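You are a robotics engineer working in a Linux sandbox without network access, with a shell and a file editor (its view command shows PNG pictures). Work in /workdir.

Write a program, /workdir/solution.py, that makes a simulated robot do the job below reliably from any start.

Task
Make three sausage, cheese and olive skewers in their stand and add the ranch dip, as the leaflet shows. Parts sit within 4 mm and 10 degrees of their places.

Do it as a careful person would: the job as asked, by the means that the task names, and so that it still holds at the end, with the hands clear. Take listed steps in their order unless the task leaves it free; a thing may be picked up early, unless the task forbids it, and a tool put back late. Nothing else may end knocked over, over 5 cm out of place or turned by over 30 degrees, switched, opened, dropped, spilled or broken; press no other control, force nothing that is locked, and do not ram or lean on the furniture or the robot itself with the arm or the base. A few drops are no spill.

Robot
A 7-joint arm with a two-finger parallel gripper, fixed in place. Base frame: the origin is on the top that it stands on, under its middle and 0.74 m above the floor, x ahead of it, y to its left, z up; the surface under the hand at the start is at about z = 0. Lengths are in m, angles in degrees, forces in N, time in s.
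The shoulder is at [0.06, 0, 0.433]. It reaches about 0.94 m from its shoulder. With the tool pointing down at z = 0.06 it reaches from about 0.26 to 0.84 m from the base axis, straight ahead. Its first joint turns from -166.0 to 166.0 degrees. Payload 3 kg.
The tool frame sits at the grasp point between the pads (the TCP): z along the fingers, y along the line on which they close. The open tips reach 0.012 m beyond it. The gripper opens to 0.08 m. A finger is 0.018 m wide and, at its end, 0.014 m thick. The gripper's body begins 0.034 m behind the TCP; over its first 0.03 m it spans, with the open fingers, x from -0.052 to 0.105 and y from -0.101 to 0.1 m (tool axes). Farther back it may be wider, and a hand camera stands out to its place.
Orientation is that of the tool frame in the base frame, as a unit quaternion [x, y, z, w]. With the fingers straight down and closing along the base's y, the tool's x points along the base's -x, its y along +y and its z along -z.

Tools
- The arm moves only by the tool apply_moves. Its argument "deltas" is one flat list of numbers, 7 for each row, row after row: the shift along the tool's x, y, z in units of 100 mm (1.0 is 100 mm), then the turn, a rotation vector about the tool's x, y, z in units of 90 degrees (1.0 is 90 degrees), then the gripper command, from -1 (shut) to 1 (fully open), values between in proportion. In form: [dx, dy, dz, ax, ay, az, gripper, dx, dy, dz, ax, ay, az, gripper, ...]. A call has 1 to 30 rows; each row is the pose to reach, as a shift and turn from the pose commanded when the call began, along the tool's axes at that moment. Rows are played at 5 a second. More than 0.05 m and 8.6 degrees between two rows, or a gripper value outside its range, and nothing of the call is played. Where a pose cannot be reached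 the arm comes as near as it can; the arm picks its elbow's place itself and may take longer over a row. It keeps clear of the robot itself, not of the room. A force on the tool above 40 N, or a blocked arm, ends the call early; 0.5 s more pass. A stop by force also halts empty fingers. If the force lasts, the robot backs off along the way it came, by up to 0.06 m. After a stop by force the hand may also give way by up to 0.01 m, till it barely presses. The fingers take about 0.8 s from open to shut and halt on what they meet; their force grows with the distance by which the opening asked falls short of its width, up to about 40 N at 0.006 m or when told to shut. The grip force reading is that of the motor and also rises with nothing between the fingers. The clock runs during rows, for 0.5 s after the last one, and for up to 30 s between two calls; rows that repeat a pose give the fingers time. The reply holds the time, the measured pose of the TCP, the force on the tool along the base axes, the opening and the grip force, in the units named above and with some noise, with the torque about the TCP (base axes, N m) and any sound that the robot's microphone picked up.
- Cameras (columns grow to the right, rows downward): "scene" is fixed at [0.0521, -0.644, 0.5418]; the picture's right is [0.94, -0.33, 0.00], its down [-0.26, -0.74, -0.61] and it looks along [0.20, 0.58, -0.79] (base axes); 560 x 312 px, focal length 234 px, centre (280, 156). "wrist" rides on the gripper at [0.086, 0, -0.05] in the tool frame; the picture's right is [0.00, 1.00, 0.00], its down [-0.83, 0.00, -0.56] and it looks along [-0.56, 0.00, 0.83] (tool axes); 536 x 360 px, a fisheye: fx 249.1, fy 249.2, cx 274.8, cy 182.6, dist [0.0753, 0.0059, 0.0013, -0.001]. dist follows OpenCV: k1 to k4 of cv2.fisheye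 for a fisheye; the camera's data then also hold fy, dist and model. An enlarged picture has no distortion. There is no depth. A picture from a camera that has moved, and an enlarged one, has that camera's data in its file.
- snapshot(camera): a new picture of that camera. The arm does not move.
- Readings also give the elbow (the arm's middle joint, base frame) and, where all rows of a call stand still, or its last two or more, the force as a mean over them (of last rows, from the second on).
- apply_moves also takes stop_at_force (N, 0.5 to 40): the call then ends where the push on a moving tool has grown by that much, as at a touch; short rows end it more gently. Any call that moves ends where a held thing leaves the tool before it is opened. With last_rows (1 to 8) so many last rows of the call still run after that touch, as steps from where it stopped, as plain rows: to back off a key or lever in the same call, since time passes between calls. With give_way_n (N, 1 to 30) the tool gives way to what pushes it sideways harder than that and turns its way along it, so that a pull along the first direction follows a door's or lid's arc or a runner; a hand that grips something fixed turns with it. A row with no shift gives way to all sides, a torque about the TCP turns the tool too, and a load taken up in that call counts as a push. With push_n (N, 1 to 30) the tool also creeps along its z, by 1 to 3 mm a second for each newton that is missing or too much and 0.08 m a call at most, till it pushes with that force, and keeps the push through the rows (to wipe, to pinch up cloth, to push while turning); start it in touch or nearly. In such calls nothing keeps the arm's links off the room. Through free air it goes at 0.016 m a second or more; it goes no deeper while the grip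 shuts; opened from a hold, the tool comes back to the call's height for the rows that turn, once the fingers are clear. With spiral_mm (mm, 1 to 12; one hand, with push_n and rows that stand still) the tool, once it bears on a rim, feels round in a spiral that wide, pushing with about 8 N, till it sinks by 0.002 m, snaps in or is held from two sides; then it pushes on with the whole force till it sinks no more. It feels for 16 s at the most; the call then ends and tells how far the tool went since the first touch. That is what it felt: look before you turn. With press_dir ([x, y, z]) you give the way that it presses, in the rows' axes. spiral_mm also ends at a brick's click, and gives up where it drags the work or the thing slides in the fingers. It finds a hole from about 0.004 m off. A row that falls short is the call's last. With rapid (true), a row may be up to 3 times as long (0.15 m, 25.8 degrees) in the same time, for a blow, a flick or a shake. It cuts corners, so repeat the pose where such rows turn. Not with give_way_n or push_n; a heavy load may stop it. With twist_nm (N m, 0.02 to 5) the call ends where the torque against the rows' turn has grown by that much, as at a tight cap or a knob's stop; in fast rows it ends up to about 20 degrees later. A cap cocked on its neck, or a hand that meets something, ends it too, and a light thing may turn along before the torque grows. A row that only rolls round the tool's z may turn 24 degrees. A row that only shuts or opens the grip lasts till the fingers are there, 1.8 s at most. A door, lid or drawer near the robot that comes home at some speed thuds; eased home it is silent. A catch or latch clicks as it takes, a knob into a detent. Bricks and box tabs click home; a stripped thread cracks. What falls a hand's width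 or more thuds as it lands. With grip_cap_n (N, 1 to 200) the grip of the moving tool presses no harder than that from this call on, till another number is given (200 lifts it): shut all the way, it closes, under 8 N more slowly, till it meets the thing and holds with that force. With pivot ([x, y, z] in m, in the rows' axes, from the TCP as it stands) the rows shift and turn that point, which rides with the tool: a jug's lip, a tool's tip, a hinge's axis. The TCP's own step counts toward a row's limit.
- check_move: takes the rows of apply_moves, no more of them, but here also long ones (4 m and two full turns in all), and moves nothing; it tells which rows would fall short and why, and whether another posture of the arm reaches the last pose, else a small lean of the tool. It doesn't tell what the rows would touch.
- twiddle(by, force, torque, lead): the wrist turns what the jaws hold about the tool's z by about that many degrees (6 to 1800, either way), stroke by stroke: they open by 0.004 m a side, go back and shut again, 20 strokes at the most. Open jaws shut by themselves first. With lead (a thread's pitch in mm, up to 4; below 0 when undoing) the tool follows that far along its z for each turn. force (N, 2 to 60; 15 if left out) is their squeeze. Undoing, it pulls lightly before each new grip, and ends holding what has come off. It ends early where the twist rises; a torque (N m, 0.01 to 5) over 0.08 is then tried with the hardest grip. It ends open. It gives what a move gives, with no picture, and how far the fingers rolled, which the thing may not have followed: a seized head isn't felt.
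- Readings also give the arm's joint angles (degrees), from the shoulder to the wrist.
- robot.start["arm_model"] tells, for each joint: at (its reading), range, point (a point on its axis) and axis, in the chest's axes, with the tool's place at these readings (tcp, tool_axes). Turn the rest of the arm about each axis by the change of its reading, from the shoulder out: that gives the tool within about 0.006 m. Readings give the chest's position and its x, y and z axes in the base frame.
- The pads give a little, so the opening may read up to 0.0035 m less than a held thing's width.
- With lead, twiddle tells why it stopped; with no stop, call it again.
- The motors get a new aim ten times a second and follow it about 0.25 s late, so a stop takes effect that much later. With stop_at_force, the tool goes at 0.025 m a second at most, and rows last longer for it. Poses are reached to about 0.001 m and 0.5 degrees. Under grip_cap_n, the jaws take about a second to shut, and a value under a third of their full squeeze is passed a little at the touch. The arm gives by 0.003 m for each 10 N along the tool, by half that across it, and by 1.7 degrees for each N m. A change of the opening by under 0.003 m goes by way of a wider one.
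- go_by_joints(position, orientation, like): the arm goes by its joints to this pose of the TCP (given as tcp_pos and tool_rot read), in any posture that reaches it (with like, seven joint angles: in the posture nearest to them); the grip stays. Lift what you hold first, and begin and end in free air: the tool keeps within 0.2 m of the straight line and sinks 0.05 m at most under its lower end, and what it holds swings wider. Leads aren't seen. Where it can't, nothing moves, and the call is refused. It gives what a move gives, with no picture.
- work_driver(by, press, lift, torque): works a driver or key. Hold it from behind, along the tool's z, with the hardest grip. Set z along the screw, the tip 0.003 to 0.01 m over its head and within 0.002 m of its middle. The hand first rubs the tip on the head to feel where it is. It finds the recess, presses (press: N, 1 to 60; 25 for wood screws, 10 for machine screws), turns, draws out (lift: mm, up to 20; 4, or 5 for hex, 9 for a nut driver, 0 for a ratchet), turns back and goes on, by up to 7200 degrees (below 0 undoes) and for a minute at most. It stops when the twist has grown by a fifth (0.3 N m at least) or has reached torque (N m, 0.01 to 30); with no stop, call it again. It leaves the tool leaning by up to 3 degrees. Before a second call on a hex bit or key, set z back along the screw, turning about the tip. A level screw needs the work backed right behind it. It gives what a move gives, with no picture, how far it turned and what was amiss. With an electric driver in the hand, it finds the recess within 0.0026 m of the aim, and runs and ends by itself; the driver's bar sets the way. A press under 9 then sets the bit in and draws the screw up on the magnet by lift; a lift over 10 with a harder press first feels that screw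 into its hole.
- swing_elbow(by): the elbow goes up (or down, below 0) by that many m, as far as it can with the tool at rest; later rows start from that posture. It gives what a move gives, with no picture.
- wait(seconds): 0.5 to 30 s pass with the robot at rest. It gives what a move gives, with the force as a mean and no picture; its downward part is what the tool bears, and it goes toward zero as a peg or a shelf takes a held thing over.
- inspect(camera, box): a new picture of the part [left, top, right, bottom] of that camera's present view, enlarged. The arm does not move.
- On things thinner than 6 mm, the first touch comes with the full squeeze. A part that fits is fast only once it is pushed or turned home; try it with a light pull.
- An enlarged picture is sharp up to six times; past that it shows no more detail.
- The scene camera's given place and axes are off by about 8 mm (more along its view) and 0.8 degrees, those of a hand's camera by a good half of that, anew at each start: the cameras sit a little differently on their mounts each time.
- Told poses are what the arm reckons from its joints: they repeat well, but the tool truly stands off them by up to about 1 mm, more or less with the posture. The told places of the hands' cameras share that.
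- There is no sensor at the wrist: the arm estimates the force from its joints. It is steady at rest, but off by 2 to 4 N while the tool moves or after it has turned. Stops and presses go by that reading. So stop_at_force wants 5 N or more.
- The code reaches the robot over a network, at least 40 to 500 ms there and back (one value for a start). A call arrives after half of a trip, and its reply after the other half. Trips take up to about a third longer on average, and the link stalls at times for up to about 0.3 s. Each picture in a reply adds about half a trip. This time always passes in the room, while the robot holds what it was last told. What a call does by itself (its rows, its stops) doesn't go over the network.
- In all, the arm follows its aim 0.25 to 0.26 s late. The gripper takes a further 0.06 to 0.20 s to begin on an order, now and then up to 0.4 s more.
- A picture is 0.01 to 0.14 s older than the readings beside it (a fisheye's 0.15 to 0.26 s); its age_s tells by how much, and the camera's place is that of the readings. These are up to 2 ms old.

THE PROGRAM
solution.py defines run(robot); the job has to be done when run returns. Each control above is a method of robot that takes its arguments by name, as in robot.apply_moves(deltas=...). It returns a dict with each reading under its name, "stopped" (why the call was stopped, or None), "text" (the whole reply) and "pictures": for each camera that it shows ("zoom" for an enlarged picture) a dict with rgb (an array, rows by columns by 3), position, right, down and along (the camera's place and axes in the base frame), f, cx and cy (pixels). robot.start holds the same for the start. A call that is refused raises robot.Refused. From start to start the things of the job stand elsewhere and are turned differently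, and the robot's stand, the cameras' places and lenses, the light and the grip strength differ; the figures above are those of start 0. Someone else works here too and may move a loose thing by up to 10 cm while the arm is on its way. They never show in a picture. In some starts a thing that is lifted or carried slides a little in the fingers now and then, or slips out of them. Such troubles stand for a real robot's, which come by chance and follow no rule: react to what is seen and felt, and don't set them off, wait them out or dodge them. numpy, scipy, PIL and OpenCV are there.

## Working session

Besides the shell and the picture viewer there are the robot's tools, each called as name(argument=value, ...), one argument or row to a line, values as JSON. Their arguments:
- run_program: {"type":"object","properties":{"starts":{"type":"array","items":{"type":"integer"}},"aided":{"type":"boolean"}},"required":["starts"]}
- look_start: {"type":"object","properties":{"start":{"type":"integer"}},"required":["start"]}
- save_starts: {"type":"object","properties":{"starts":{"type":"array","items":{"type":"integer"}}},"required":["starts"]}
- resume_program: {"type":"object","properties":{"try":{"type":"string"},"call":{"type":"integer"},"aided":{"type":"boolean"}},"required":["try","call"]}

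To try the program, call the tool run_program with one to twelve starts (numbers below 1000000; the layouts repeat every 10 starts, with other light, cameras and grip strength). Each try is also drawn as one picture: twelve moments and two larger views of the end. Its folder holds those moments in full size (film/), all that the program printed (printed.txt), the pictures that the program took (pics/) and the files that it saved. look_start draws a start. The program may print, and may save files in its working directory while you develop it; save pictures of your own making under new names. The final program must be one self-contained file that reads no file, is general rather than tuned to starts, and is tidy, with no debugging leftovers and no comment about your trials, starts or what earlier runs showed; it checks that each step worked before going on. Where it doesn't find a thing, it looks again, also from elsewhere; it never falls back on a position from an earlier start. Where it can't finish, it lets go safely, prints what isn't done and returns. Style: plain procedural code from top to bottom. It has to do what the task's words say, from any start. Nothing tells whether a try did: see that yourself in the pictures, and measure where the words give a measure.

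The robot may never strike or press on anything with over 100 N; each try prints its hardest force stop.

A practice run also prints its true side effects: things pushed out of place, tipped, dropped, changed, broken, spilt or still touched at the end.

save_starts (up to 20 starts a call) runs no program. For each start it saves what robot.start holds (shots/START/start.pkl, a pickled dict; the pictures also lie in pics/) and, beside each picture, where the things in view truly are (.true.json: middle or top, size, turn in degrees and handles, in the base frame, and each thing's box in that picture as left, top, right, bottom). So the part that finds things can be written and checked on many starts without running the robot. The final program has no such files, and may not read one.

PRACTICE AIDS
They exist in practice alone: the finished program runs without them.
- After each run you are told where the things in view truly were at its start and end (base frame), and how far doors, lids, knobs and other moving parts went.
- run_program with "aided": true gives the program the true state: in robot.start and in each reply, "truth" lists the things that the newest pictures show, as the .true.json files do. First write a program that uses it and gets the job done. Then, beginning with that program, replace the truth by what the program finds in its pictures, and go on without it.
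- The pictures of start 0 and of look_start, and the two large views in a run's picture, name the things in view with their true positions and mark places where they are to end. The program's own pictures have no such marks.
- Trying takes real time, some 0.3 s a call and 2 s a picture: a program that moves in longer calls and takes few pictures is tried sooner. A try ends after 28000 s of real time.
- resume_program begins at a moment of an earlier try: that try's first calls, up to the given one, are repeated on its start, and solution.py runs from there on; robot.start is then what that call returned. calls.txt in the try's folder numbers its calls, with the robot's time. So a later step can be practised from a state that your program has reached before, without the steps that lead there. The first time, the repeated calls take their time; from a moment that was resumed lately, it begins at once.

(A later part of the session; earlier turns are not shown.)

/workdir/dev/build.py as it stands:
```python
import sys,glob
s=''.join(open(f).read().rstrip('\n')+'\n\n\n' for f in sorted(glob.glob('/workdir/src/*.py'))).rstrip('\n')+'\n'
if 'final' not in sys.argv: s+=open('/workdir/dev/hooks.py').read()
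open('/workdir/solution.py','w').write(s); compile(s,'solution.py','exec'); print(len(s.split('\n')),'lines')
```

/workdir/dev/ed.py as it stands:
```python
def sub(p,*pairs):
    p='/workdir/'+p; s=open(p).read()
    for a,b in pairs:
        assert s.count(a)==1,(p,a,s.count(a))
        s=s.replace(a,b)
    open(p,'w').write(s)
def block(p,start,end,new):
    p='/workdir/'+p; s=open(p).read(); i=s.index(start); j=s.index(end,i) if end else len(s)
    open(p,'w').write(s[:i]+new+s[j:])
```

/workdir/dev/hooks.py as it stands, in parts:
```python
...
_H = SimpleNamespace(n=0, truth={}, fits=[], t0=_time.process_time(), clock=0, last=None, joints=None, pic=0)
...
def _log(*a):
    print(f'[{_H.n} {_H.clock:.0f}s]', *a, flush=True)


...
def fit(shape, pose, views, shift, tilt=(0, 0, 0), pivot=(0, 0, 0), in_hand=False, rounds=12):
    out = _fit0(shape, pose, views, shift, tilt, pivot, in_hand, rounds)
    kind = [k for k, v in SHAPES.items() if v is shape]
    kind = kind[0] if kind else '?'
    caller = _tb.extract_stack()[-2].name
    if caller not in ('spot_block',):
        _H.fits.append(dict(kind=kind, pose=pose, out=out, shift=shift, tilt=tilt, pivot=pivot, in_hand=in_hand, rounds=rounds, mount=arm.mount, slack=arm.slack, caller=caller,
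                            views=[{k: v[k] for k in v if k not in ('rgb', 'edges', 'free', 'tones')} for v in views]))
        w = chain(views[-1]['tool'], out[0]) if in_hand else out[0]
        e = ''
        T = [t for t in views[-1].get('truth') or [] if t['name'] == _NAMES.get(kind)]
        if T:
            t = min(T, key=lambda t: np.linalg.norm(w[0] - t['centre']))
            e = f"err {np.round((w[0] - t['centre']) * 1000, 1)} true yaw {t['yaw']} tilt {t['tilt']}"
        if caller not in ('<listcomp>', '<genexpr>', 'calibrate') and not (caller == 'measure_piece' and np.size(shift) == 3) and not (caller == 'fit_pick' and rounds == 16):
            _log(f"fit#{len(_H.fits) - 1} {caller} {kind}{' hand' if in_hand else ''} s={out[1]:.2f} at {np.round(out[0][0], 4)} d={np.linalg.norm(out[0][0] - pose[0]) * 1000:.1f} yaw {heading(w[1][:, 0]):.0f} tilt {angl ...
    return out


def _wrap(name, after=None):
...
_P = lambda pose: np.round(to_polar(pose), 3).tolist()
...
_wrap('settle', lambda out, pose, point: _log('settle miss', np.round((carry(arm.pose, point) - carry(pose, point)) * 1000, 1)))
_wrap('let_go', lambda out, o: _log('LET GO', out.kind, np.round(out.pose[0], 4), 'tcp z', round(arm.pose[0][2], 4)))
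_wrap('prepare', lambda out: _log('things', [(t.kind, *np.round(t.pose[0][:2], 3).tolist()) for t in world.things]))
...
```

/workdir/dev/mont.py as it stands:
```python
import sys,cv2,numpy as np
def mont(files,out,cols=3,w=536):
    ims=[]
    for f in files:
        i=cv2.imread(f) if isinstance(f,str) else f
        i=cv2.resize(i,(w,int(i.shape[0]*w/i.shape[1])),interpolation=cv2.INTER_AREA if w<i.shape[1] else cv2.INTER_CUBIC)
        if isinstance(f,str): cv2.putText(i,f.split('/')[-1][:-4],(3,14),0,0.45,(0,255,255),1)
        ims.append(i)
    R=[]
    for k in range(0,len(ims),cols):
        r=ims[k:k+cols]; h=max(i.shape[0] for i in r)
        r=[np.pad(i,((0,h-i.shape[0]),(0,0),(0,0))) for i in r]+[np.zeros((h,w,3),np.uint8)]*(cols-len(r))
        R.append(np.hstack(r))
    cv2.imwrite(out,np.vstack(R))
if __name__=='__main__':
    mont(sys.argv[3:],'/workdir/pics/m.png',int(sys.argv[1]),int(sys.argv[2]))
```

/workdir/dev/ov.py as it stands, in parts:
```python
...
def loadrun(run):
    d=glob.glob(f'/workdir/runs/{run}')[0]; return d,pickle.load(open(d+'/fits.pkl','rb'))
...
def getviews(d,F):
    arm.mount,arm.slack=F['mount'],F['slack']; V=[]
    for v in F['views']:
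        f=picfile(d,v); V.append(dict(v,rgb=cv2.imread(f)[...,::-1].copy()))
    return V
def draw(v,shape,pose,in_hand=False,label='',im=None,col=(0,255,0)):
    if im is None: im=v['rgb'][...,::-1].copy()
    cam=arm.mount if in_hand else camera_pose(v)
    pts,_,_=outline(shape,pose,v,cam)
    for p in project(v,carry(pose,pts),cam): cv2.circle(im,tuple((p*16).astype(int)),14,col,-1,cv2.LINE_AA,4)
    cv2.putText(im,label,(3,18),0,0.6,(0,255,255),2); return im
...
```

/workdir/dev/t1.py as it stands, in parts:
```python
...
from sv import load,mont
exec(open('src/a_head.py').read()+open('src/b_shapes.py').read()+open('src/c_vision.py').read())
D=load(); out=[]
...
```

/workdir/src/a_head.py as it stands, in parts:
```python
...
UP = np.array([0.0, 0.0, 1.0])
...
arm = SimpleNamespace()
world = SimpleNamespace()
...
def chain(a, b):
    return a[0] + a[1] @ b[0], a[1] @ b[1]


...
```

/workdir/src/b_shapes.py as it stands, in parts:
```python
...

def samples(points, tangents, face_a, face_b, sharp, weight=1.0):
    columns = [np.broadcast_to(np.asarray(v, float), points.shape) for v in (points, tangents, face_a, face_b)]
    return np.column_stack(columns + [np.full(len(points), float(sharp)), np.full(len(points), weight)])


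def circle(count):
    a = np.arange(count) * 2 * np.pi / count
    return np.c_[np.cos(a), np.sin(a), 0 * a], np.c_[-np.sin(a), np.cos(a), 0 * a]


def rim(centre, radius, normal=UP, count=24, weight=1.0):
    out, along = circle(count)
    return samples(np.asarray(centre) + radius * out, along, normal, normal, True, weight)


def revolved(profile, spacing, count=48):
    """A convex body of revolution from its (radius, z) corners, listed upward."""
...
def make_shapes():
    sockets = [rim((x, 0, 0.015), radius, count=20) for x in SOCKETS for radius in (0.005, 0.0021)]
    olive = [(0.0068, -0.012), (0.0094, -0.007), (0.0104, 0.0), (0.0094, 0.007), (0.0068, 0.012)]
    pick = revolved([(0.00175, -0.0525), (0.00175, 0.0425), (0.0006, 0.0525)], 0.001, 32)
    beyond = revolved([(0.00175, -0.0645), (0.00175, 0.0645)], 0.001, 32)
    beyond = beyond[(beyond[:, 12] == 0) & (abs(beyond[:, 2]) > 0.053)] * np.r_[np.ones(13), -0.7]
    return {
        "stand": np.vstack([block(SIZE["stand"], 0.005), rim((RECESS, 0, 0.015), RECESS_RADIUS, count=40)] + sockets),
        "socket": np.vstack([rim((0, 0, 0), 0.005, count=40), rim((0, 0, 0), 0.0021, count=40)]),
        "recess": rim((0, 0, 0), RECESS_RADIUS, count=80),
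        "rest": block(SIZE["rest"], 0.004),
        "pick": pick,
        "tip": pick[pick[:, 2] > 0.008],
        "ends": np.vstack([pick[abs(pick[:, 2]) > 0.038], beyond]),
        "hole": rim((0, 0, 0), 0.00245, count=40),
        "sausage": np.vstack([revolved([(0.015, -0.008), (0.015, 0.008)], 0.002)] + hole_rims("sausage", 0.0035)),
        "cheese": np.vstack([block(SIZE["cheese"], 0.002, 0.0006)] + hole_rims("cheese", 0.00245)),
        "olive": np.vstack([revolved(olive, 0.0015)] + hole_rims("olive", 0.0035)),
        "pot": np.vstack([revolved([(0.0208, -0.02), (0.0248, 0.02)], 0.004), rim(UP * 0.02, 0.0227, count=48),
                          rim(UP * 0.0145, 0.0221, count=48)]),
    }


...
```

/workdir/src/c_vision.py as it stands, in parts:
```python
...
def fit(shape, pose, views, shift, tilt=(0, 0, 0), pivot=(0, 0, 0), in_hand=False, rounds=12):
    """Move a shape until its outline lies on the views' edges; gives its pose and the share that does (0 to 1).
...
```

View /workdir/pics/m.png

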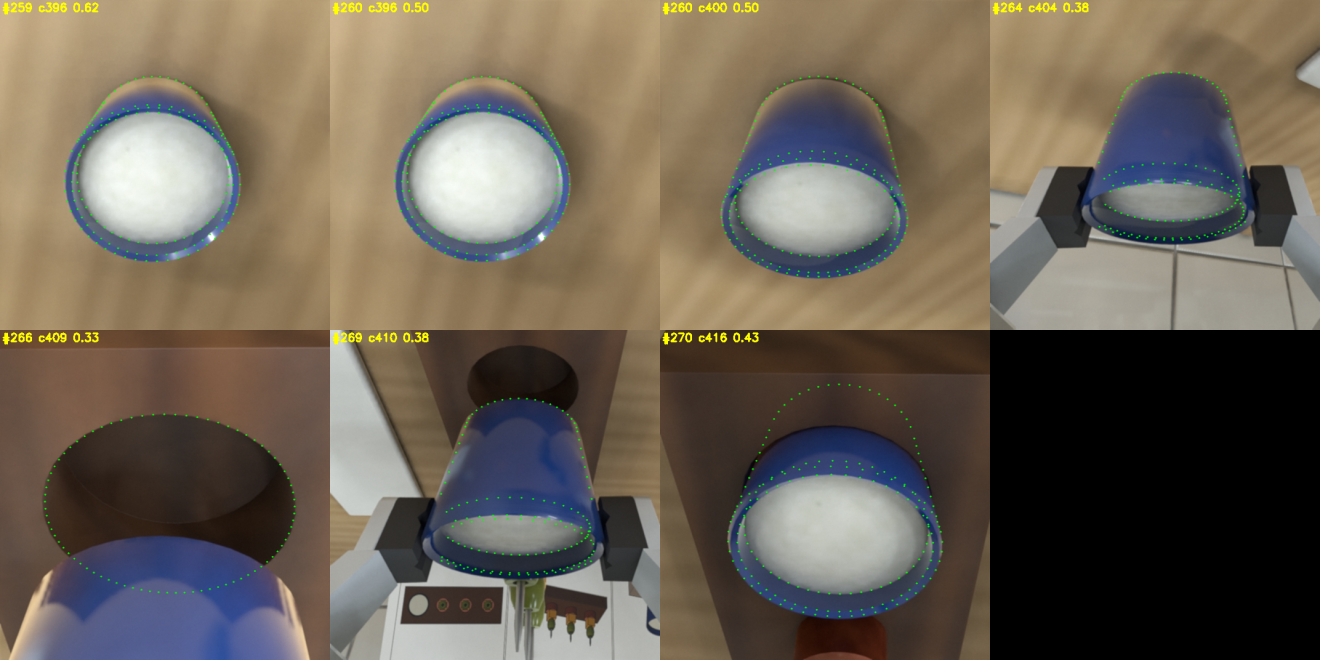

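```bash
cd /workdir; cat > dev/t9.py <<'E'
import sys,time; sys.path.insert(0,'dev')
from ov import *
cases=[]
for run,ks in (('012_start20',(260,264,269,270)),('012_start22',(273,277,282,283))):
    d,P=loadrun(run)
    for k in ks: F=P['fits'][k]; cases.append((F,getviews(d,F)))
def pot(p):
    rb,rt,zt,ri,zi,rd,zd=p; out,along=circle(48)
    body=revolved([(rb,-0.02),(rt,zt-0.001),(rt-0.0003,zt-0.0003),(rt-0.001,zt)],0.002)
    return np.vstack([body]+[samples(r*out+z*UP,along,n,n,True) for r,z,n in ((ri,zi,out+0.3*UP),(rd,zd,0.3*UP-out))])
def score(p,show=False):
    s=0; ims=[]
    for F,V in cases:
        arm.mount=F['mount']; world.random=np.random.default_rng(0)
        pose,sup=fit(pot(p),F['out'][0],V,0.0012,(1,1,0) if F['in_hand'] else (0,0,0),(0,0,0),F['in_hand'],8); s+=sup*len(V)
        if show:
            w=chain(V[-1]['tool'],pose) if F['in_hand'] else pose; t=[t for t in V[-1]['truth'] if t['name']=='ranch pot'][0]
            print(round(sup,2),np.round((w[0]-t['centre'])*1000,1)); ims.append(draw(V[-1],pot(p),pose,F['in_hand']))
    if show: mont(ims[:4],'pics/m.png',4,330)
    return s
p=np.array([0.0208,0.0248,0.02,0.0227,0.0195,0.0221,0.0145]); best=score(p)
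for step in (0.0005,0.0005,0.00025,0.00025):
    for i in range(7):
        for sg in (1,-1):
            q=p.copy(); q[i]+=sg*step; s=score(q)
            if s>best: best,p=s,q; break
    print(np.round(p*1000,2),round(best,2))
score(p,True)
E
python3 dev/t9.py
```

```text
[21.3 24.8 20.5 22.7 19.  21.6 14. ] 5.31
[21.3 24.8 20.5 22.7 18.5 22.1 13.5] 5.5
[21.3  24.55 20.5  22.7  18.75 22.1  13.5 ] 5.58
[21.3  24.55 20.25 22.7  19.   22.1  13.25] 5.66
0.54 [ 0.8 -0.4 -0.6]
0.52 [ 0.8 -2.6 -1.4]
0.54 [ 1.4 -0.4 -1.6]
0.46 [-1.  -0.3  0.1]
0.65 [ 0.7  1.1 -0.4]
0.56 [ 0.6  0.6 -1. ]
0.6 [-0.3  0.3 -0.7]
0.58 [ 0.4  1.1 -0.6]
```

```bash
cd /workdir; python3 - <<'E'
import sys; sys.path.insert(0,'dev')
from ed import *
sub('src/b_shapes.py',('''        "pot": np.vstack([revolved([(0.0208, -0.02), (0.0248, 0.02)], 0.004), rim(UP * 0.02, 0.0227, count=48),
                          rim(UP * 0.0145, 0.0221, count=48)]),
''','''        "pot": np.vstack([revolved(pot, 0.002), rim(UP * 0.019, 0.0227, 0.3 * UP + out, 48), rim(UP * 0.0133, 0.0221, 0.3 * UP - out, 48)]),
'''),
('''    pick = revolved(''','''    pot, out = [(0.0212, -0.02), (0.0246, 0.0192), (0.0243, 0.0199), (0.0236, 0.0202)], circle(48)[0]
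    pick = revolved('''),
("def rim(centre, radius, normal=UP, count=24, weight=1.0):","def rim(centre, radius, normal=UP, count=24):"),
("normal, normal, True, weight)","normal, normal, True)"),
("def samples(points, tangents, face_a, face_b, sharp, weight=1.0):","def samples(points, tangents, face_a, face_b, sharp):"),
("np.full(len(points), weight)","np.ones(len(points))"))
sub('dev/hooks.py',('''    print(f'[{_H.n} {_H.clock:.0f}s]', *a, flush=True)
''','''    with open('log.txt', 'a') as f: _print(f'[{_H.n} {_H.clock:.0f}s]', *a, file=f)


import builtins as _b
_print = _b.print


def print(*a):
    _log('PRINT', *a); _print(_H.n, *a)
'''),
("        if caller not in ('<listcomp>',","        if not (caller == 'measure_held' and rounds == 14) and caller not in ('<listcomp>',"),
("_wrap('let_go'","_wrap('take', lambda out, t: _log('TOOK', t.kind, _P(arm.pose), _H.joints, arm.gap))\n_wrap('let_go'"))
E
grep -h "measure_held" runs/012_*/printed.txt | grep -v ends | awk '{for(i=1;i<=NF;i++) if($i ~ /^d=/){v=substr($i,3)+0; if(v>2.5) print}}' | cut -c1-150; python3 dev/build.py;  python3 -c "import solution"
```

```text
[404 747s] fit#262 measure_held pot hand s=0.38 at [ 0.0007 -0.0011  0.0215] d=3.0 yaw -60 tilt 0.3 err [ 1.  -3.2 -2.9] true yaw 29.0 tilt 1
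[404 747s] fit#263 measure_held pot hand s=0.38 at [ 0.0004 -0.0012  0.0217] d=3.3 yaw -60 tilt 0.3 err [ 1.  -3.5 -3. ] true yaw 29.0 tilt 1
1553 lines
```

run_program(
  starts=[21,23,24,25,26,27,28,29],
  aided=true,
)

```text
start 21: the program ran to its end; ended at 1355 s after 892 calls; force stops 0; side effects: none; picture: runs/015_start21/film.png
truly, at the start (base frame, m): skewer stand middle [0.456, 0.004, 0.015], turned -45.0 degrees; sausage slice middle [0.221, 0.049, 0.015], turned -38.0 degrees; cheese cube middle [0.368, -0.004, 0.01], turned -29.0 degrees; green olive middle [0.492, -0.262, 0.012], turned -114.0 degrees; steel pick middle [0.282, -0.09, 0.058], turned -57.0 degrees; sausage slice middle [0.472, 0.131, 0.008], turned -59.0 degrees; cheese cube middle [0.381, 0.231, 0.01], turned 73.0 degrees; green olive middle [0.386, -0.091, 0.012], turned -8.0 degrees; steel pick middle [0.304, -0.123, 0.058], turned -57.0 degrees; sausage slice middle [0.423, 0.174, 0.008], turned 90.0 degrees; cheese cube middle [0.582, 0.053, 0.01], turned 145.0 degrees; green olive middle [0.594, -0.015, 0.012], turned 21.0 degrees; steel pick middle [0.326, -0.157, 0.058], turned -57.0 degrees; ranch pot middle [0.432, -0.212, 0.02], turned -149.0 degrees; pick rest middle [0.306, -0.122, 0.013], turned -57.0 degrees; narrow tasting plate middle [0.602, -0.122, 0.004], turned -45.0 degrees
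truly, at the end (base frame, m): skewer stand middle [0.456, 0.003, 0.015], turned -45.0 degrees; sausage slice middle [0.221, 0.049, 0.015], turned -38.0 degrees; cheese cube middle [0.367, -0.005, 0.01], turned -29.0 degrees; green olive middle [0.492, -0.262, 0.012], turned -114.0 degrees; steel pick middle [0.434, 0.024, 0.061], turned -61.0 degrees; sausage slice middle [0.472, 0.131, 0.008], turned -59.0 degrees; cheese cube middle [0.381, 0.231, 0.01], turned 73.0 degrees; green olive middle [0.386, -0.091, 0.012], turned -8.0 degrees; steel pick middle [0.398, 0.063, 0.061], turned 46.0 degrees; sausage slice middle [0.423, 0.174, 0.008], turned 90.0 degrees; cheese cube middle [0.582, 0.053, 0.01], turned 145.0 degrees; green olive middle [0.594, -0.015, 0.012], turned 21.0 degrees; steel pick middle [0.347, 0.006, 0.018], turned 98.0 degrees; ranch pot middle [0.432, -0.212, 0.02], turned -149.0 degrees; pick rest middle [0.306, -0.122, 0.013], turned -56.0 degrees; long tasting plate middle [0.268, 0.115, 0.004], turned -51.0 degrees
50 Trying again: the pick left the fingers.
180 Trying again: no pick was found.
245 Trying again: no pick was found.
310 Trying again: no pick was found.
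374 Trying again: no pick was found.
439 Trying again: no pick was found.
504 Trying again: no pick was found.
568 Trying again: no pick was found.
632 Trying again: no pick was found.
697 Trying again: no pick was found.
761 Trying again: no pick was found.
826 Trying again: no pick was found.
891 Trying again: no pick was found.
891 Stopped: a pick could not be put in its place.
892 Not in place: 1 pick, 3 sausage, 3 cheese, 3 olive, 1 pot.

start 23: the program ran to its end; ended at 717 s after 409 calls; force stops 0; side effects: none; picture: runs/015_start23/film.png
truly, at the start (base frame, m): skewer stand middle [0.441, 0.045, 0.015], turned 50.0 degrees; sausage slice middle [0.241, 0.024, 0.015], turned -77.0 degrees; cheese cube middle [0.544, -0.059, 0.01], turned -79.0 degrees; green olive middle [0.482, -0.336, 0.012], turned -126.0 degrees; steel pick middle [0.291, -0.098, 0.058], turned -30.0 degrees; sausage slice middle [0.42, 0.185, 0.008], turned -148.0 degrees; cheese cube middle [0.566, -0.018, 0.01], turned -168.0 degrees; green olive middle [0.499, -0.014, 0.012], turned -146.0 degrees; steel pick middle [0.325, -0.118, 0.058], turned -30.0 degrees; sausage slice middle [0.376, 0.13, 0.015], turned 158.0 degrees; cheese cube middle [0.283, 0.089, 0.017], turned 100.0 degrees; green olive middle [0.507, -0.106, 0.012], turned 168.0 degrees; steel pick middle [0.36, -0.138, 0.058], turned -30.0 degrees; ranch pot middle [0.354, -0.254, 0.02], turned 26.0 degrees; skewer leaflet middle [0.639, 0.186, 0.133], turned -45.0 degrees; brass thumb screw middle [0.262, 0.297, 0.024], turned 135.0 degrees
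truly, at the end (base frame, m): skewer stand middle [0.441, 0.045, 0.015], turned 50.0 degrees; sausage slice middle [0.422, 0.022, 0.038], turned -72.0 degrees; cheese cube middle [0.386, -0.02, 0.056], turned -128.0 degrees; green olive middle [0.458, 0.065, 0.078], turned -62.0 degrees; steel pick middle [0.457, 0.064, 0.061], turned -24.0 degrees; sausage slice middle [0.457, 0.064, 0.038], turned -158.0 degrees; cheese cube middle [0.456, 0.064, 0.056], turned 142.0 degrees; green olive middle [0.387, -0.02, 0.078], turned -172.0 degrees; steel pick middle [0.422, 0.022, 0.061], turned 64.0 degrees; sausage slice middle [0.387, -0.02, 0.038], turned 162.0 degrees; cheese cube middle [0.422, 0.022, 0.056], turned 49.0 degrees; green olive middle [0.422, 0.022, 0.078], turned 115.0 degrees; steel pick middle [0.386, -0.02, 0.061], turned 1.0 degrees; ranch pot middle [0.494, 0.109, 0.028], turned 76.0 degrees; skewer leaflet middle [0.639, 0.186, 0.133], turned -45.0 degrees; long tasting plate middle [0.289, 0.087, 0.004], turned -53.0 degrees
205 Trying again: the cheese is not where it was.
409 The three skewers and the dip are in the stand.

start 24: the program ran to its end; ended at 823 s after 396 calls; force stops 0; side effects: none; picture: runs/015_start24/film.png
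truly, at the start (base frame, m): skewer stand middle [0.338, -0.334, 0.015], turned -97.0 degrees; sausage slice middle [0.097, -0.293, 0.008], turned 157.0 degrees; cheese cube middle [0.442, -0.09, 0.01], turned 36.0 degrees; green olive middle [0.203, -0.468, 0.012], turned 146.0 degrees; steel pick middle [0.164, -0.247, 0.058], turned -90.0 degrees; sausage slice middle [0.43, -0.23, 0.008], turned -98.0 degrees; cheese cube middle [0.442, -0.377, 0.01], turned 145.0 degrees; green olive middle [0.23, -0.281, 0.012], turned -120.0 degrees; steel pick middle [0.164, -0.287, 0.058], turned -90.0 degrees; sausage slice middle [0.261, -0.105, 0.015], turned 169.0 degrees; cheese cube middle [0.185, -0.174, 0.017], turned -155.0 degrees; green olive middle [0.391, -0.611, 0.012], turned -167.0 degrees; steel pick middle [0.164, -0.327, 0.058], turned -90.0 degrees; ranch pot middle [0.14, -0.557, 0.02], turned -168.0 degrees; skewer leaflet middle [0.583, -0.306, 0.133], turned -90.0 degrees; long tasting plate middle [0.262, -0.116, 0.004], turned -88.0 degrees
truly, at the end (base frame, m): skewer stand middle [0.338, -0.334, 0.015], turned -97.0 degrees; sausage slice middle [0.334, -0.359, 0.038], turned -165.0 degrees; cheese cube middle [0.334, -0.359, 0.056], turned 83.0 degrees; green olive middle [0.341, -0.305, 0.078], turned 95.0 degrees; steel pick middle [0.334, -0.359, 0.061], turned -82.0 degrees; sausage slice middle [0.348, -0.251, 0.038], turned -136.0 degrees; cheese cube middle [0.348, -0.251, 0.056], turned 174.0 degrees; green olive middle [0.348, -0.25, 0.078], turned -68.0 degrees; steel pick middle [0.342, -0.304, 0.061], turned -67.0 degrees; sausage slice middle [0.342, -0.305, 0.038], turned 177.0 degrees; cheese cube middle [0.342, -0.304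, 0.056], turned 172.0 degrees; green olive middle [0.334, -0.36, 0.078], turned 63.0 degrees; steel pick middle [0.349, -0.25, 0.061], turned -7.0 degrees; ranch pot middle [0.328, -0.417, 0.028], turned -160.0 degrees; narrow tasting plate middle [0.34, -0.512, 0.004], turned -90.0 degrees; pick rest middle [0.165, -0.286, 0.013], turned -90.0 degrees
396 The three skewers and the dip are in the stand.

start 25: the program ran to its end; ended at 955 s after 492 calls; force stops 0; side effects: none; picture: runs/015_start25/film.png
truly, at the start (base frame, m): skewer stand middle [0.328, -0.29, 0.015], turned -87.0 degrees; sausage slice middle [0.348, -0.06, 0.015], turned 122.0 degrees; cheese cube middle [0.351, -0.131, 0.01], turned 158.0 degrees; green olive middle [0.432, -0.539, 0.012], turned -58.0 degrees; sausage slice middle [0.441, -0.195, 0.008], turned 36.0 degrees; cheese cube middle [0.231, -0.378, 0.01], turned 178.0 degrees; green olive middle [0.128, -0.184, 0.012], turned 83.0 degrees; sausage slice middle [0.465, -0.008, 0.008], turned 156.0 degrees; cheese cube middle [0.445, -0.12, 0.01], turned 157.0 degrees; green olive middle [0.085, -0.285, 0.012], turned 123.0 degrees; ranch pot middle [0.434, -0.38, 0.02], turned -118.0 degrees; skewer leaflet middle [0.584, -0.27, 0.133], turned -90.0 degrees; long tasting plate middle [0.314, -0.038, 0.004], turned -90.0 degrees; brass thumb screw middle [0.395, 0.075, 0.024], turned 90.0 degrees; lifting knob middle [0.335, 0.075, 0.023], turned 90.0 degrees; narrow tasting plate middle [0.34, -0.462, 0.004], turned -90.0 degrees
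truly, at the end (base frame, m): skewer stand middle [0.327, -0.291, 0.015], turned -87.0 degrees; sausage slice middle [0.326, -0.26, 0.038], turned 96.0 degrees; cheese cube middle [0.326, -0.262, 0.056], turned -177.0 degrees; green olive middle [0.328, -0.315, 0.078], turned -56.0 degrees; steel pick middle [0.328, -0.315, 0.061], turned -105.0 degrees; sausage slice middle [0.323, -0.206, 0.038], turned 106.0 degrees; cheese cube middle [0.324, -0.206, 0.056], turned -88.0 degrees; green olive middle [0.326, -0.205, 0.078], turned 87.0 degrees; steel pick middle [0.326, -0.261, 0.061], turned -70.0 degrees; sausage slice middle [0.328, -0.316, 0.038], turned 144.0 degrees; cheese cube middle [0.329, -0.316, 0.056], turned -86.0 degrees; green olive middle [0.327, -0.261, 0.078], turned -172.0 degrees; steel pick middle [0.325, -0.206, 0.061], turned -15.0 degrees; ranch pot middle [0.331, -0.374, 0.028], turned -69.0 degrees; narrow tasting plate middle [0.34, -0.462, 0.004], turned -90.0 degrees; pick rest middle [0.193, -0.272, 0.013], turned -96.0 degrees
107 Trying again: the pick did not go into the socket.
132 Trying again: the pick did not go into the socket.
144 Trying again: the pick did not go into the socket.
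155 Trying again: the pick did not go into the socket.
308 Trying again: the cheese did not go onto the pick.
323 Trying again: the cheese did not go onto the pick.
475 Trying again: the pot did not go into the recess.
492 The three skewers and the dip are in the stand.

start 26: the program ran to its end; ended at 933 s after 479 calls; force stops 0; side effects: none; picture: runs/015_start26/film.png
truly, at the start (base frame, m): skewer stand middle [0.237, 0.26, 0.015], turned -178.0 degrees; sausage slice middle [0.047, 0.26, 0.015], turned 66.0 degrees; cheese cube middle [0.233, 0.029, 0.01], turned 1.0 degrees; green olive middle [0.505, 0.371, 0.012], turned -116.0 degrees; steel pick middle [0.249, 0.156, 0.058], turned 8.0 degrees; sausage slice middle [0.304, 0.438, 0.008], turned -40.0 degrees; cheese cube middle [0.224, 0.366, 0.01], turned -78.0 degrees; green olive middle [0.286, 0.376, 0.012], turned 171.0 degrees; steel pick middle [0.289, 0.161, 0.058], turned 8.0 degrees; sausage slice middle [0.161, 0.391, 0.008], turned 20.0 degrees; cheese cube middle [-0.043, 0.434, 0.01], turned 5.0 degrees; green olive middle [0.503, 0.269, 0.012], turned 106.0 degrees; steel pick middle [0.328, 0.167, 0.058], turned 8.0 degrees; ranch pot middle [0.316, 0.039, 0.02], turned -69.0 degrees; narrow tasting plate middle [0.412, 0.34, 0.004], turned 0.0 degrees; pick rest middle [0.288, 0.163, 0.013], turned 8.0 degrees
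truly, at the end (base frame, m): skewer stand middle [0.236, 0.258, 0.015], turned -178.0 degrees; sausage slice middle [0.21, 0.257, 0.038], turned 99.0 degrees; cheese cube middle [0.265, 0.259, 0.056], turned 92.0 degrees; green olive middle [0.212, 0.255, 0.078], turned -8.0 degrees; steel pick middle [0.211, 0.256, 0.061], turned 89.0 degrees; sausage slice middle [0.265, 0.259, 0.038], turned 23.0 degrees; cheese cube middle [0.32, 0.262, 0.056], turned -177.0 degrees; green olive middle [0.322, 0.262, 0.078], turned 113.0 degrees; steel pick middle [0.265, 0.258, 0.061], turned 137.0 degrees; sausage slice middle [0.321, 0.261, 0.038], turned -38.0 degrees; cheese cube middle [0.21, 0.256, 0.056], turned -88.0 degrees; green olive middle [0.266, 0.258, 0.078], turned -103.0 degrees; steel pick middle [0.321, 0.262, 0.061], turned 47.0 degrees; ranch pot middle [0.153, 0.255, 0.028], turned -7.0 degrees; long tasting plate middle [0.016, 0.269, 0.004], turned -16.0 degrees; pick rest middle [0.289, 0.162, 0.013], turned 8.0 degrees
60 Trying again: the pick did not go into the socket.
80 Trying again: the pick did not go into the socket.
127 Trying again: the pick did not go into the socket.
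416 Trying again: the olive is not where it was.
462 Trying again: there is no room to put the pot in its place.
479 The three skewers and the dip are in the stand.

start 27: the program ran to its end; ended at 757 s after 397 calls; force stops 0; side effects: none; picture: runs/015_start27/film.png
truly, at the start (base frame, m): skewer stand middle [0.325, -0.27, 0.015], turned -90.0 degrees; sausage slice middle [0.415, -0.176, 0.008], turned -153.0 degrees; cheese cube middle [0.408, -0.372, 0.01], turned 152.0 degrees; green olive middle [0.416, -0.586, 0.012], turned 40.0 degrees; steel pick middle [0.173, -0.252, 0.058], turned -93.0 degrees; sausage slice middle [0.083, -0.238, 0.008], turned 26.0 degrees; cheese cube middle [0.407, -0.247, 0.01], turned 135.0 degrees; green olive middle [0.136, -0.198, 0.012], turned 112.0 degrees; steel pick middle [0.171, -0.292, 0.058], turned -93.0 degrees; sausage slice middle [0.245, -0.306, 0.008], turned -125.0 degrees; cheese cube middle [0.23, -0.179, 0.01], turned -153.0 degrees; green olive middle [0.055, -0.454, 0.012], turned 98.0 degrees; steel pick middle [0.169, -0.332, 0.058], turned -93.0 degrees; ranch pot middle [0.18, -0.413, 0.02], turned 53.0 degrees; narrow tasting plate middle [0.34, -0.462, 0.004], turned -90.0 degrees; pick rest middle [0.173, -0.292, 0.013], turned -93.0 degrees
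truly, at the end (base frame, m): skewer stand middle [0.325, -0.27, 0.015], turned -90.0 degrees; sausage slice middle [0.325, -0.24, 0.038], turned 176.0 degrees; cheese cube middle [0.326, -0.184, 0.056], turned -179.0 degrees; green olive middle [0.326, -0.294, 0.078], turned -52.0 degrees; steel pick middle [0.326, -0.294, 0.061], turned -90.0 degrees; sausage slice middle [0.326, -0.294, 0.038], turned 113.0 degrees; cheese cube middle [0.326, -0.239, 0.056], turned 91.0 degrees; green olive middle [0.326, -0.184, 0.078], turned -173.0 degrees; steel pick middle [0.326, -0.24, 0.061], turned -60.0 degrees; sausage slice middle [0.325, -0.185, 0.038], turned -53.0 degrees; cheese cube middle [0.326, -0.293, 0.056], turned -180.0 degrees; green olive middle [0.326, -0.239, 0.078], turned 53.0 degrees; steel pick middle [0.325, -0.185, 0.061], turned -31.0 degrees; ranch pot middle [0.326, -0.352, 0.028], turned 83.0 degrees; narrow tasting plate middle [0.34, -0.462, 0.004], turned -90.0 degrees; pick rest middle [0.173, -0.292, 0.013], turned -93.0 degrees
397 The three skewers and the dip are in the stand.

start 28: the program ran to its end; ended at 717 s after 391 calls; force stops 0; side effects: none; picture: runs/015_start28/film.png
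truly, at the start (base frame, m): skewer stand middle [0.325, -0.32, 0.015], turned -90.0 degrees; sausage slice middle [0.25, -0.23, 0.008], turned -132.0 degrees; cheese cube middle [0.408, -0.367, 0.01], turned 105.0 degrees; green olive middle [0.146, -0.497, 0.012], turned -87.0 degrees; steel pick middle [0.171, -0.258, 0.058], turned -86.0 degrees; sausage slice middle [0.08, -0.312, 0.008], turned -179.0 degrees; cheese cube middle [0.226, -0.37, 0.01], turned 98.0 degrees; green olive middle [0.44, -0.439, 0.012], turned -29.0 degrees; steel pick middle [0.174, -0.298, 0.058], turned -86.0 degrees; sausage slice middle [0.447, -0.21, 0.008], turned -136.0 degrees; cheese cube middle [0.448, -0.394, 0.01], turned -179.0 degrees; green olive middle [0.15, -0.4, 0.012], turned -162.0 degrees; steel pick middle [0.176, -0.338, 0.058], turned -86.0 degrees; ranch pot middle [0.059, -0.448, 0.02], turned -157.0 degrees; pick rest middle [0.176, -0.298, 0.013], turned -86.0 degrees; skewer leaflet middle [0.584, -0.32, 0.133], turned -90.0 degrees
truly, at the end (base frame, m): skewer stand middle [0.325, -0.32, 0.015], turned -90.0 degrees; sausage slice middle [0.325, -0.236, 0.038], turned 128.0 degrees; cheese cube middle [0.325, -0.291, 0.056], turned -2.0 degrees; green olive middle [0.325, -0.346, 0.078], turned -103.0 degrees; sausage slice middle [0.325, -0.345, 0.038], turned -89.0 degrees; cheese cube middle [0.325, -0.236, 0.056], turned 180.0 degrees; green olive middle [0.326, -0.236, 0.078], turned -100.0 degrees; steel pick middle [0.325, -0.29, 0.061], turned -76.0 degrees; sausage slice middle [0.325, -0.29, 0.038], turned -76.0 degrees; cheese cube middle [0.324, -0.346, 0.056], turned -89.0 degrees; green olive middle [0.326, -0.291, 0.078],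 turned -148.0 degrees; steel pick middle [0.326, -0.236, 0.061], turned 0.0 degrees; ranch pot middle [0.326, -0.403, 0.028], turned -157.0 degrees; narrow tasting plate middle [0.34, -0.512, 0.004], turned -90.0 degrees; pick rest middle [0.176, -0.298, 0.013], turned -86.0 degrees; skewer leaflet middle [0.584, -0.32, 0.133], turned -90.0 degrees
391 The three skewers and the dip are in the stand.

start 29: the program ran to its end; ended at 742 s after 446 calls; force stops 0; side effects: none; picture: runs/015_start29/film.png
truly, at the start (base frame, m): skewer stand middle [-0.009, -0.389, 0.015], turned 118.0 degrees; sausage slice middle [0.345, -0.109, 0.015], turned 134.0 degrees; cheese cube middle [0.279, -0.352, 0.01], turned -13.0 degrees; green olive middle [0.358, -0.378, 0.012], turned -88.0 degrees; steel pick middle [0.144, -0.269, 0.058], turned -75.0 degrees; sausage slice middle [0.381, -0.278, 0.008], turned -156.0 degrees; cheese cube middle [0.303, -0.411, 0.01], turned -10.0 degrees; green olive middle [0.226, -0.49, 0.019], turned -2.0 degrees; steel pick middle [0.154, -0.308, 0.058], turned -75.0 degrees; sausage slice middle [0.433, -0.169, 0.008], turned 28.0 degrees; cheese cube middle [0.446, -0.311, 0.01], turned -21.0 degrees; green olive middle [0.285, -0.548, 0.019], turned -134.0 degrees; steel pick middle [0.165, -0.346, 0.058], turned -75.0 degrees; ranch pot middle [0.387, -0.668, 0.02], turned -176.0 degrees; skewer leaflet middle [0.584, -0.32, 0.133], turned -90.0 degrees; pick rest middle [0.156, -0.307, 0.013], turned -75.0 degrees
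truly, at the end (base frame, m): skewer stand middle [-0.009, -0.388, 0.015], turned 118.0 degrees; sausage slice middle [0.005, -0.415, 0.038], turned -35.0 degrees; cheese cube middle [0.03, -0.463, 0.056], turned 29.0 degrees; green olive middle [-0.02, -0.366, 0.078], turned -150.0 degrees; steel pick middle [-0.02, -0.366, 0.061], turned -63.0 degrees; sausage slice middle [0.03, -0.463, 0.038], turned -175.0 degrees; cheese cube middle [0.005, -0.414, 0.056], turned -62.0 degrees; green olive middle [0.032, -0.464, 0.078], turned -6.0 degrees; steel pick middle [0.005, -0.415, 0.061], turned -63.0 degrees; sausage slice middle [-0.021, -0.366, 0.038], turned 4.0 degrees; cheese cube middle [-0.021, -0.366, 0.056], turned 29.0 degrees; green olive middle [0.004, -0.414, 0.078], turned -108.0 degrees; steel pick middle [0.031, -0.463, 0.061], turned -48.0 degrees; ranch pot middle [-0.049, -0.315, 0.028], turned -165.0 degrees; pick rest middle [0.156, -0.307, 0.013], turned -74.0 degrees
120 Trying again: the pick did not go into the socket.
145 Trying again: the pick did not go into the socket.
446 The three skewers and the dip are in the stand.
```

```bash
cd /workdir; cp solution.py dev/sol_015.py
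cat > dev/lg.sh <<'E'
#!/bin/bash
# lg.sh RUN from to [width]
awk -v a=$2 -v b=$3 '{n=substr($1,2)+0; if ((n>=a&&n<=b)) print}' /workdir/runs/$1/log.txt | sed 's/the force on the tool changed by as much as was aske*d*/force/; s/stopped in //; s/measure_/m_/; s/  */ /g' | cut -c1-${4:-150}
E
chmod +x dev/lg.sh; dev/lg.sh 015_start21 38 51 190; echo; dev/lg.sh 015_start25 95 168 | grep -v m_block
```

```text
[39 103s] fit#12 m_block rest s=0.64 at [ 0.3064 -0.1221 0.0118] d=2.3 yaw 124 tilt 0.0 err [ 0.4 -0.1 -1.2] true yaw -57.0 tilt 0
[40 103s] fit#14 fit_pick tip s=0.53 at [ 0.3274 -0.1565 0.0555] d=0.3 yaw 124 tilt 1.9 err [ 1.4 0.5 -2.5] true yaw -57.0 tilt 2
[40 103s] GRASPS pick [ 0.327 -0.157 0.055] 40 [[303.667, 10.0, 0.0], [318.667, 10.0, 0.0]]
[43 109s] fit#16 fit_pick tip s=0.48 at [ 0.328 -0.1568 0.0536] d=0.1 yaw 124 tilt 1.9 err [ 2. 0.2 -4.4] true yaw -57.0 tilt 2
[43 109s] fit#17 take tip s=0.44 at [ 0.3282 -0.1572 0.0536] d=0.4 yaw 124 tilt 1.9 err [ 2.2 -0.2 -4.4] true yaw -57.0 tilt 2
[48 118s] fit#24 m_held ends hand s=0.49 at [-0.0051 0.0002 0.0303] d=0.0 yaw -56 tilt 0.5 err [ 2. -0.9 -2. ] true yaw -56.0 tilt 0
[48 118s] TOOK pick [-30.189, 0.312, 0.132, -26.248, 10.115, 0.17] [38.3, 25.8, -55.5, 158.2, 63.9, 31.2, -21.6] 0.0029
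[50 124s] stop: row 16: the held thing left the tool; the commanded pose is [0.3978, 0.0411, 0.1371] F [-0.3, -0.1, 2.0] gap 0.0
[50 124s] PRINT Trying again: the pick left the fingers.

[95 207s] fit#72 m_held ends hand s=0.55 at [-0.0064 0.0011 0.0324] d=0.1 yaw -51 tilt 1.2 err [ 1.3 -0.6 -1.7] true yaw -95.0 tilt 1
[95 207s] TOOK pick [-59.401, 0.27, 0.133, 8.615, 9.901, 0.255] [-43.1, 8.4, -13.2, 170.4, 6.5, 11.3, -12.1] 0.0029
[98 213s] OVER [0.025 0.0004] [-49.483, 0.413, 0.141, -22.512, 10.796, -0.181] [-38.1, 18.9, -10.2, 145.1, 16.6, 27.3, 8.4]
[99 213s] fit#74 m_opening socket s=0.80 at [ 0.3305 -0.3143 0.0291] d=0.5 yaw -87 tilt 0.0 
[101 213s] fit#81 m_held ends hand s=0.57 at [-0.0065 0.0011 0.0326] d=0.1 yaw -72 tilt 0.2 err [ 1.8 -0.8 -2.3] true yaw -116.0 tilt 0
[105 223s] settle miss [ 0.5 -0.3 0.2]
[106 225s] stop: row 7: force [0.3297, -0.314, 0.1138] F [-1.1, 0.3, -0.1] gap 0.0029
[107 242s] PRINT Trying again: the pick did not go into the socket.
[111 247s] OVER [ 0.025 -0.0002] [-49.465, 0.414, 0.142, -22.277, 11.212, -0.173] [-37.7, 19.0, -10.7, 144.8, 17.0, 27.9, 7.9]
[112 247s] fit#83 m_opening socket s=0.79 at [ 0.3303 -0.3144 0.0293] d=0.4 yaw -87 tilt 0.0 
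[114 247s] fit#90 m_held ends hand s=0.57 at [-0.0073 0.0011 0.0322] d=0.0 yaw -72 tilt 2.6 err [ 1.4 -2. -3.1] true yaw -107.0 tilt 1
[115 252s] settle miss [-0.2 0.1 0.4]
[116 255s] stop: row 9: force [0.3285, -0.3127, 0.1123] F [-0.9, -0.7, -0.8] gap 0.0029
[119 257s] fit#93 m_held ends hand s=0.57 at [-0.0071 0.0011 0.032 ] d=0.1 yaw -72 tilt 0.3 err [ 2.1 -2.1 -2.7] true yaw -107.0 tilt 1
[121 262s] settle miss [-0.1 -0.5 -0.1]
[122 264s] stop: row 8: force [0.3283, -0.3128, 0.1123] F [-0.3, -0.2, 1.6] gap 0.0029
[125 266s] fit#96 m_held ends hand s=0.56 at [-0.0068 0.0011 0.0319] d=0.0 yaw -72 tilt 0.4 err [ 1.1 -2.2 -2.4] true yaw -107.0 tilt 1
[128 272s] settle miss [ 0.2 0.3 -0. ]
[129 275s] stop: row 9: force [0.3287, -0.3128, 0.1123] F [-0.4, 0.2, 0.4] gap 0.0029
[132 277s] fit#99 m_held ends hand s=0.57 at [-0.0061 0.0011 0.0314] d=0.1 yaw -72 tilt 0.5 err [ 1.2 -1.2 -1.9] true yaw -107.0 tilt 1
[132 277s] PRINT Trying again: the pick did not go into the socket.
[134 283s] BY JOINTS [-52. 12. 2. 148. 7. 29. 16.] [-48.6, 11.6, -1.0, 148.0, 8.2, 28.7, 14.6] [ 0.329 -0.313 0.177]
[137 285s] OVER [0.025 0.0002] [-49.457, 0.413, 0.139, -22.25, 8.974, -0.116] [-48.5, 18.4, -0.8, 146.6, 9.0, 23.6, 13.8]
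[138 285s] fit#101 m_opening socket s=0.79 at [ 0.3302 -0.3144 0.0291] d=0.5 yaw -87 tilt 0.0 
[140 285s] fit#108 m_held ends hand s=0.58 at [-0.0062 0.0011 0.0315] d=0.1 yaw -72 tilt 0.1 err [ 1.7 -1.3 -2.5] true yaw -107.0 tilt 1
[142 292s] settle miss [0.1 0.3 0. ]
[143 294s] stop: row 7: force [0.3288, -0.3134, 0.1121] F [-0.2, 0.3, 0.2] gap 0.0029
[144 312s] PRINT Trying again: the pick did not go into the socket.
[148 316s] OVER [ 0.025 -0.0001] [-49.379, 0.412, 0.137, -22.787, 9.123, 0.447] [-48.0, 18.7, -1.3, 146.7, 11.2, 23.3, 12.3]
[149 316s] fit#110 m_opening socket s=0.80 at [ 0.3303 -0.3146 0.0292] d=0.6 yaw -87 tilt 0.0 
[151 316s] fit#117 m_held ends hand s=0.58 at [-0.0061 0.0011 0.0304] d=0.0 yaw -72 tilt 1.1 err [ 1.5 -2.2 -2.3] true yaw -108.0 tilt 0
[152 322s] settle miss [ 0. 0.5 -1.4]
[153 324s] stop: row 7: force [0.3283, -0.3127, 0.1111] F [0.9, -0.1, 1.6] gap 0.0029
[155 342s] stop: row 3: force [0.3288, -0.3132, 0.1094] F [0.1, 0.1, -1.3] gap 0.0029
[155 342s] PRINT Trying again: the pick did not go into the socket.
[159 347s] OVER [0.025 0. ] [-49.32, 0.412, 0.138, -22.501, 8.187, 0.16] [-45.8, 18.4, -2.9, 147.2, 11.2, 22.4, 12.6]
[160 347s] fit#119 m_opening socket s=0.80 at [ 0.3303 -0.3143 0.0292] d=0.5 yaw -87 tilt 0.0 
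[162 347s] fit#126 m_held ends hand s=0.57 at [-0.0058 0.0011 0.029 ] d=0.1 yaw -72 tilt 1.0 err [ 1.2 -2. -3. ] true yaw -107.0 tilt 0
[165 355s] settle miss [-0. -0.1 -0. ]
[166 357s] stop: row 8: force [0.3289, -0.313, 0.1094] F [1.3, -1.8, 0.8] gap 0.0029
[167 373s] stop: row 10: it sank and bears again, or is held from two sides; [0.3289, -0.3182, 0.0861] F [1.1, 0.9, 1.2] gap 0.0029
```

```bash
cd /workdir; grep -h calibrated runs/015_start2*/log.txt | cut -c1-100; dev/lg.sh 015_start25 84 95 | grep -v m_block; python3 dev/ov.py 015_start25 4 330 81 74 64 108 126
```

```text
[34 78s] calibrated True [1.  1.3 0.3] [-0.37  0.04  0.21]
[34 77s] calibrated True [ 1.8  1.  -1.2] [-0.27 -0.04 -0.45]
[34 90s] calibrated True [ 2.  -1.5 -1.6] [-0.41 -0.2   0.38]
[34 85s] calibrated True [ 3.7 -1.8 -4.3] [ 0.31 -0.02  0.35]
[34 87s] calibrated True [  2.    1.4 -14.9] [ 0.51 -0.71  0.2 ]
[34 85s] calibrated True [ 2.6  1.5 -7.3] [-0.03  0.42 -0.05]
[34 83s] calibrated True [-1.3 -2.  -6.8] [-0.08 -0.06  0.26]
[35 83s] calibrated True [-1.1  3.5  4.6] [ 0.13 -0.46  0.62]
[87 193s] fit#62 fit_pick tip s=0.65 at [ 0.196 -0.233 0.0559] d=0.2 yaw 84 tilt 2.2 err [ 1. 0. -2.1] true yaw -96.0 tilt 2
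[87 193s] GRASPS pick [ 0.196 -0.233 0.056] 40 [[309.166, 10.0, 0.0], [294.166, 10.0, 0.0]]
[90 198s] fit#64 fit_pick tip s=0.58 at [ 0.1961 -0.2331 0.0553] d=0.1 yaw 84 tilt 2.1 err [ 1.1 -0.1 -2.7] true yaw -96.0 tilt 2
[90 198s] fit#65 take tip s=0.53 at [ 0.1962 -0.2331 0.0553] d=0.1 yaw 84 tilt 2.1 err [ 1.2 -0.1 -2.7] true yaw -96.0 tilt 2
[95 207s] fit#72 m_held ends hand s=0.55 at [-0.0064 0.0011 0.0324] d=0.1 yaw -51 tilt 1.2 err [ 1.3 -0.6 -1.7] true yaw -95.0 tilt 1
[95 207s] TOOK pick [-59.401, 0.27, 0.133, 8.615, 9.901, 0.255] [-43.1, 8.4, -13.2, 170.4, 6.5, 11.3, -12.1] 0.0029
```

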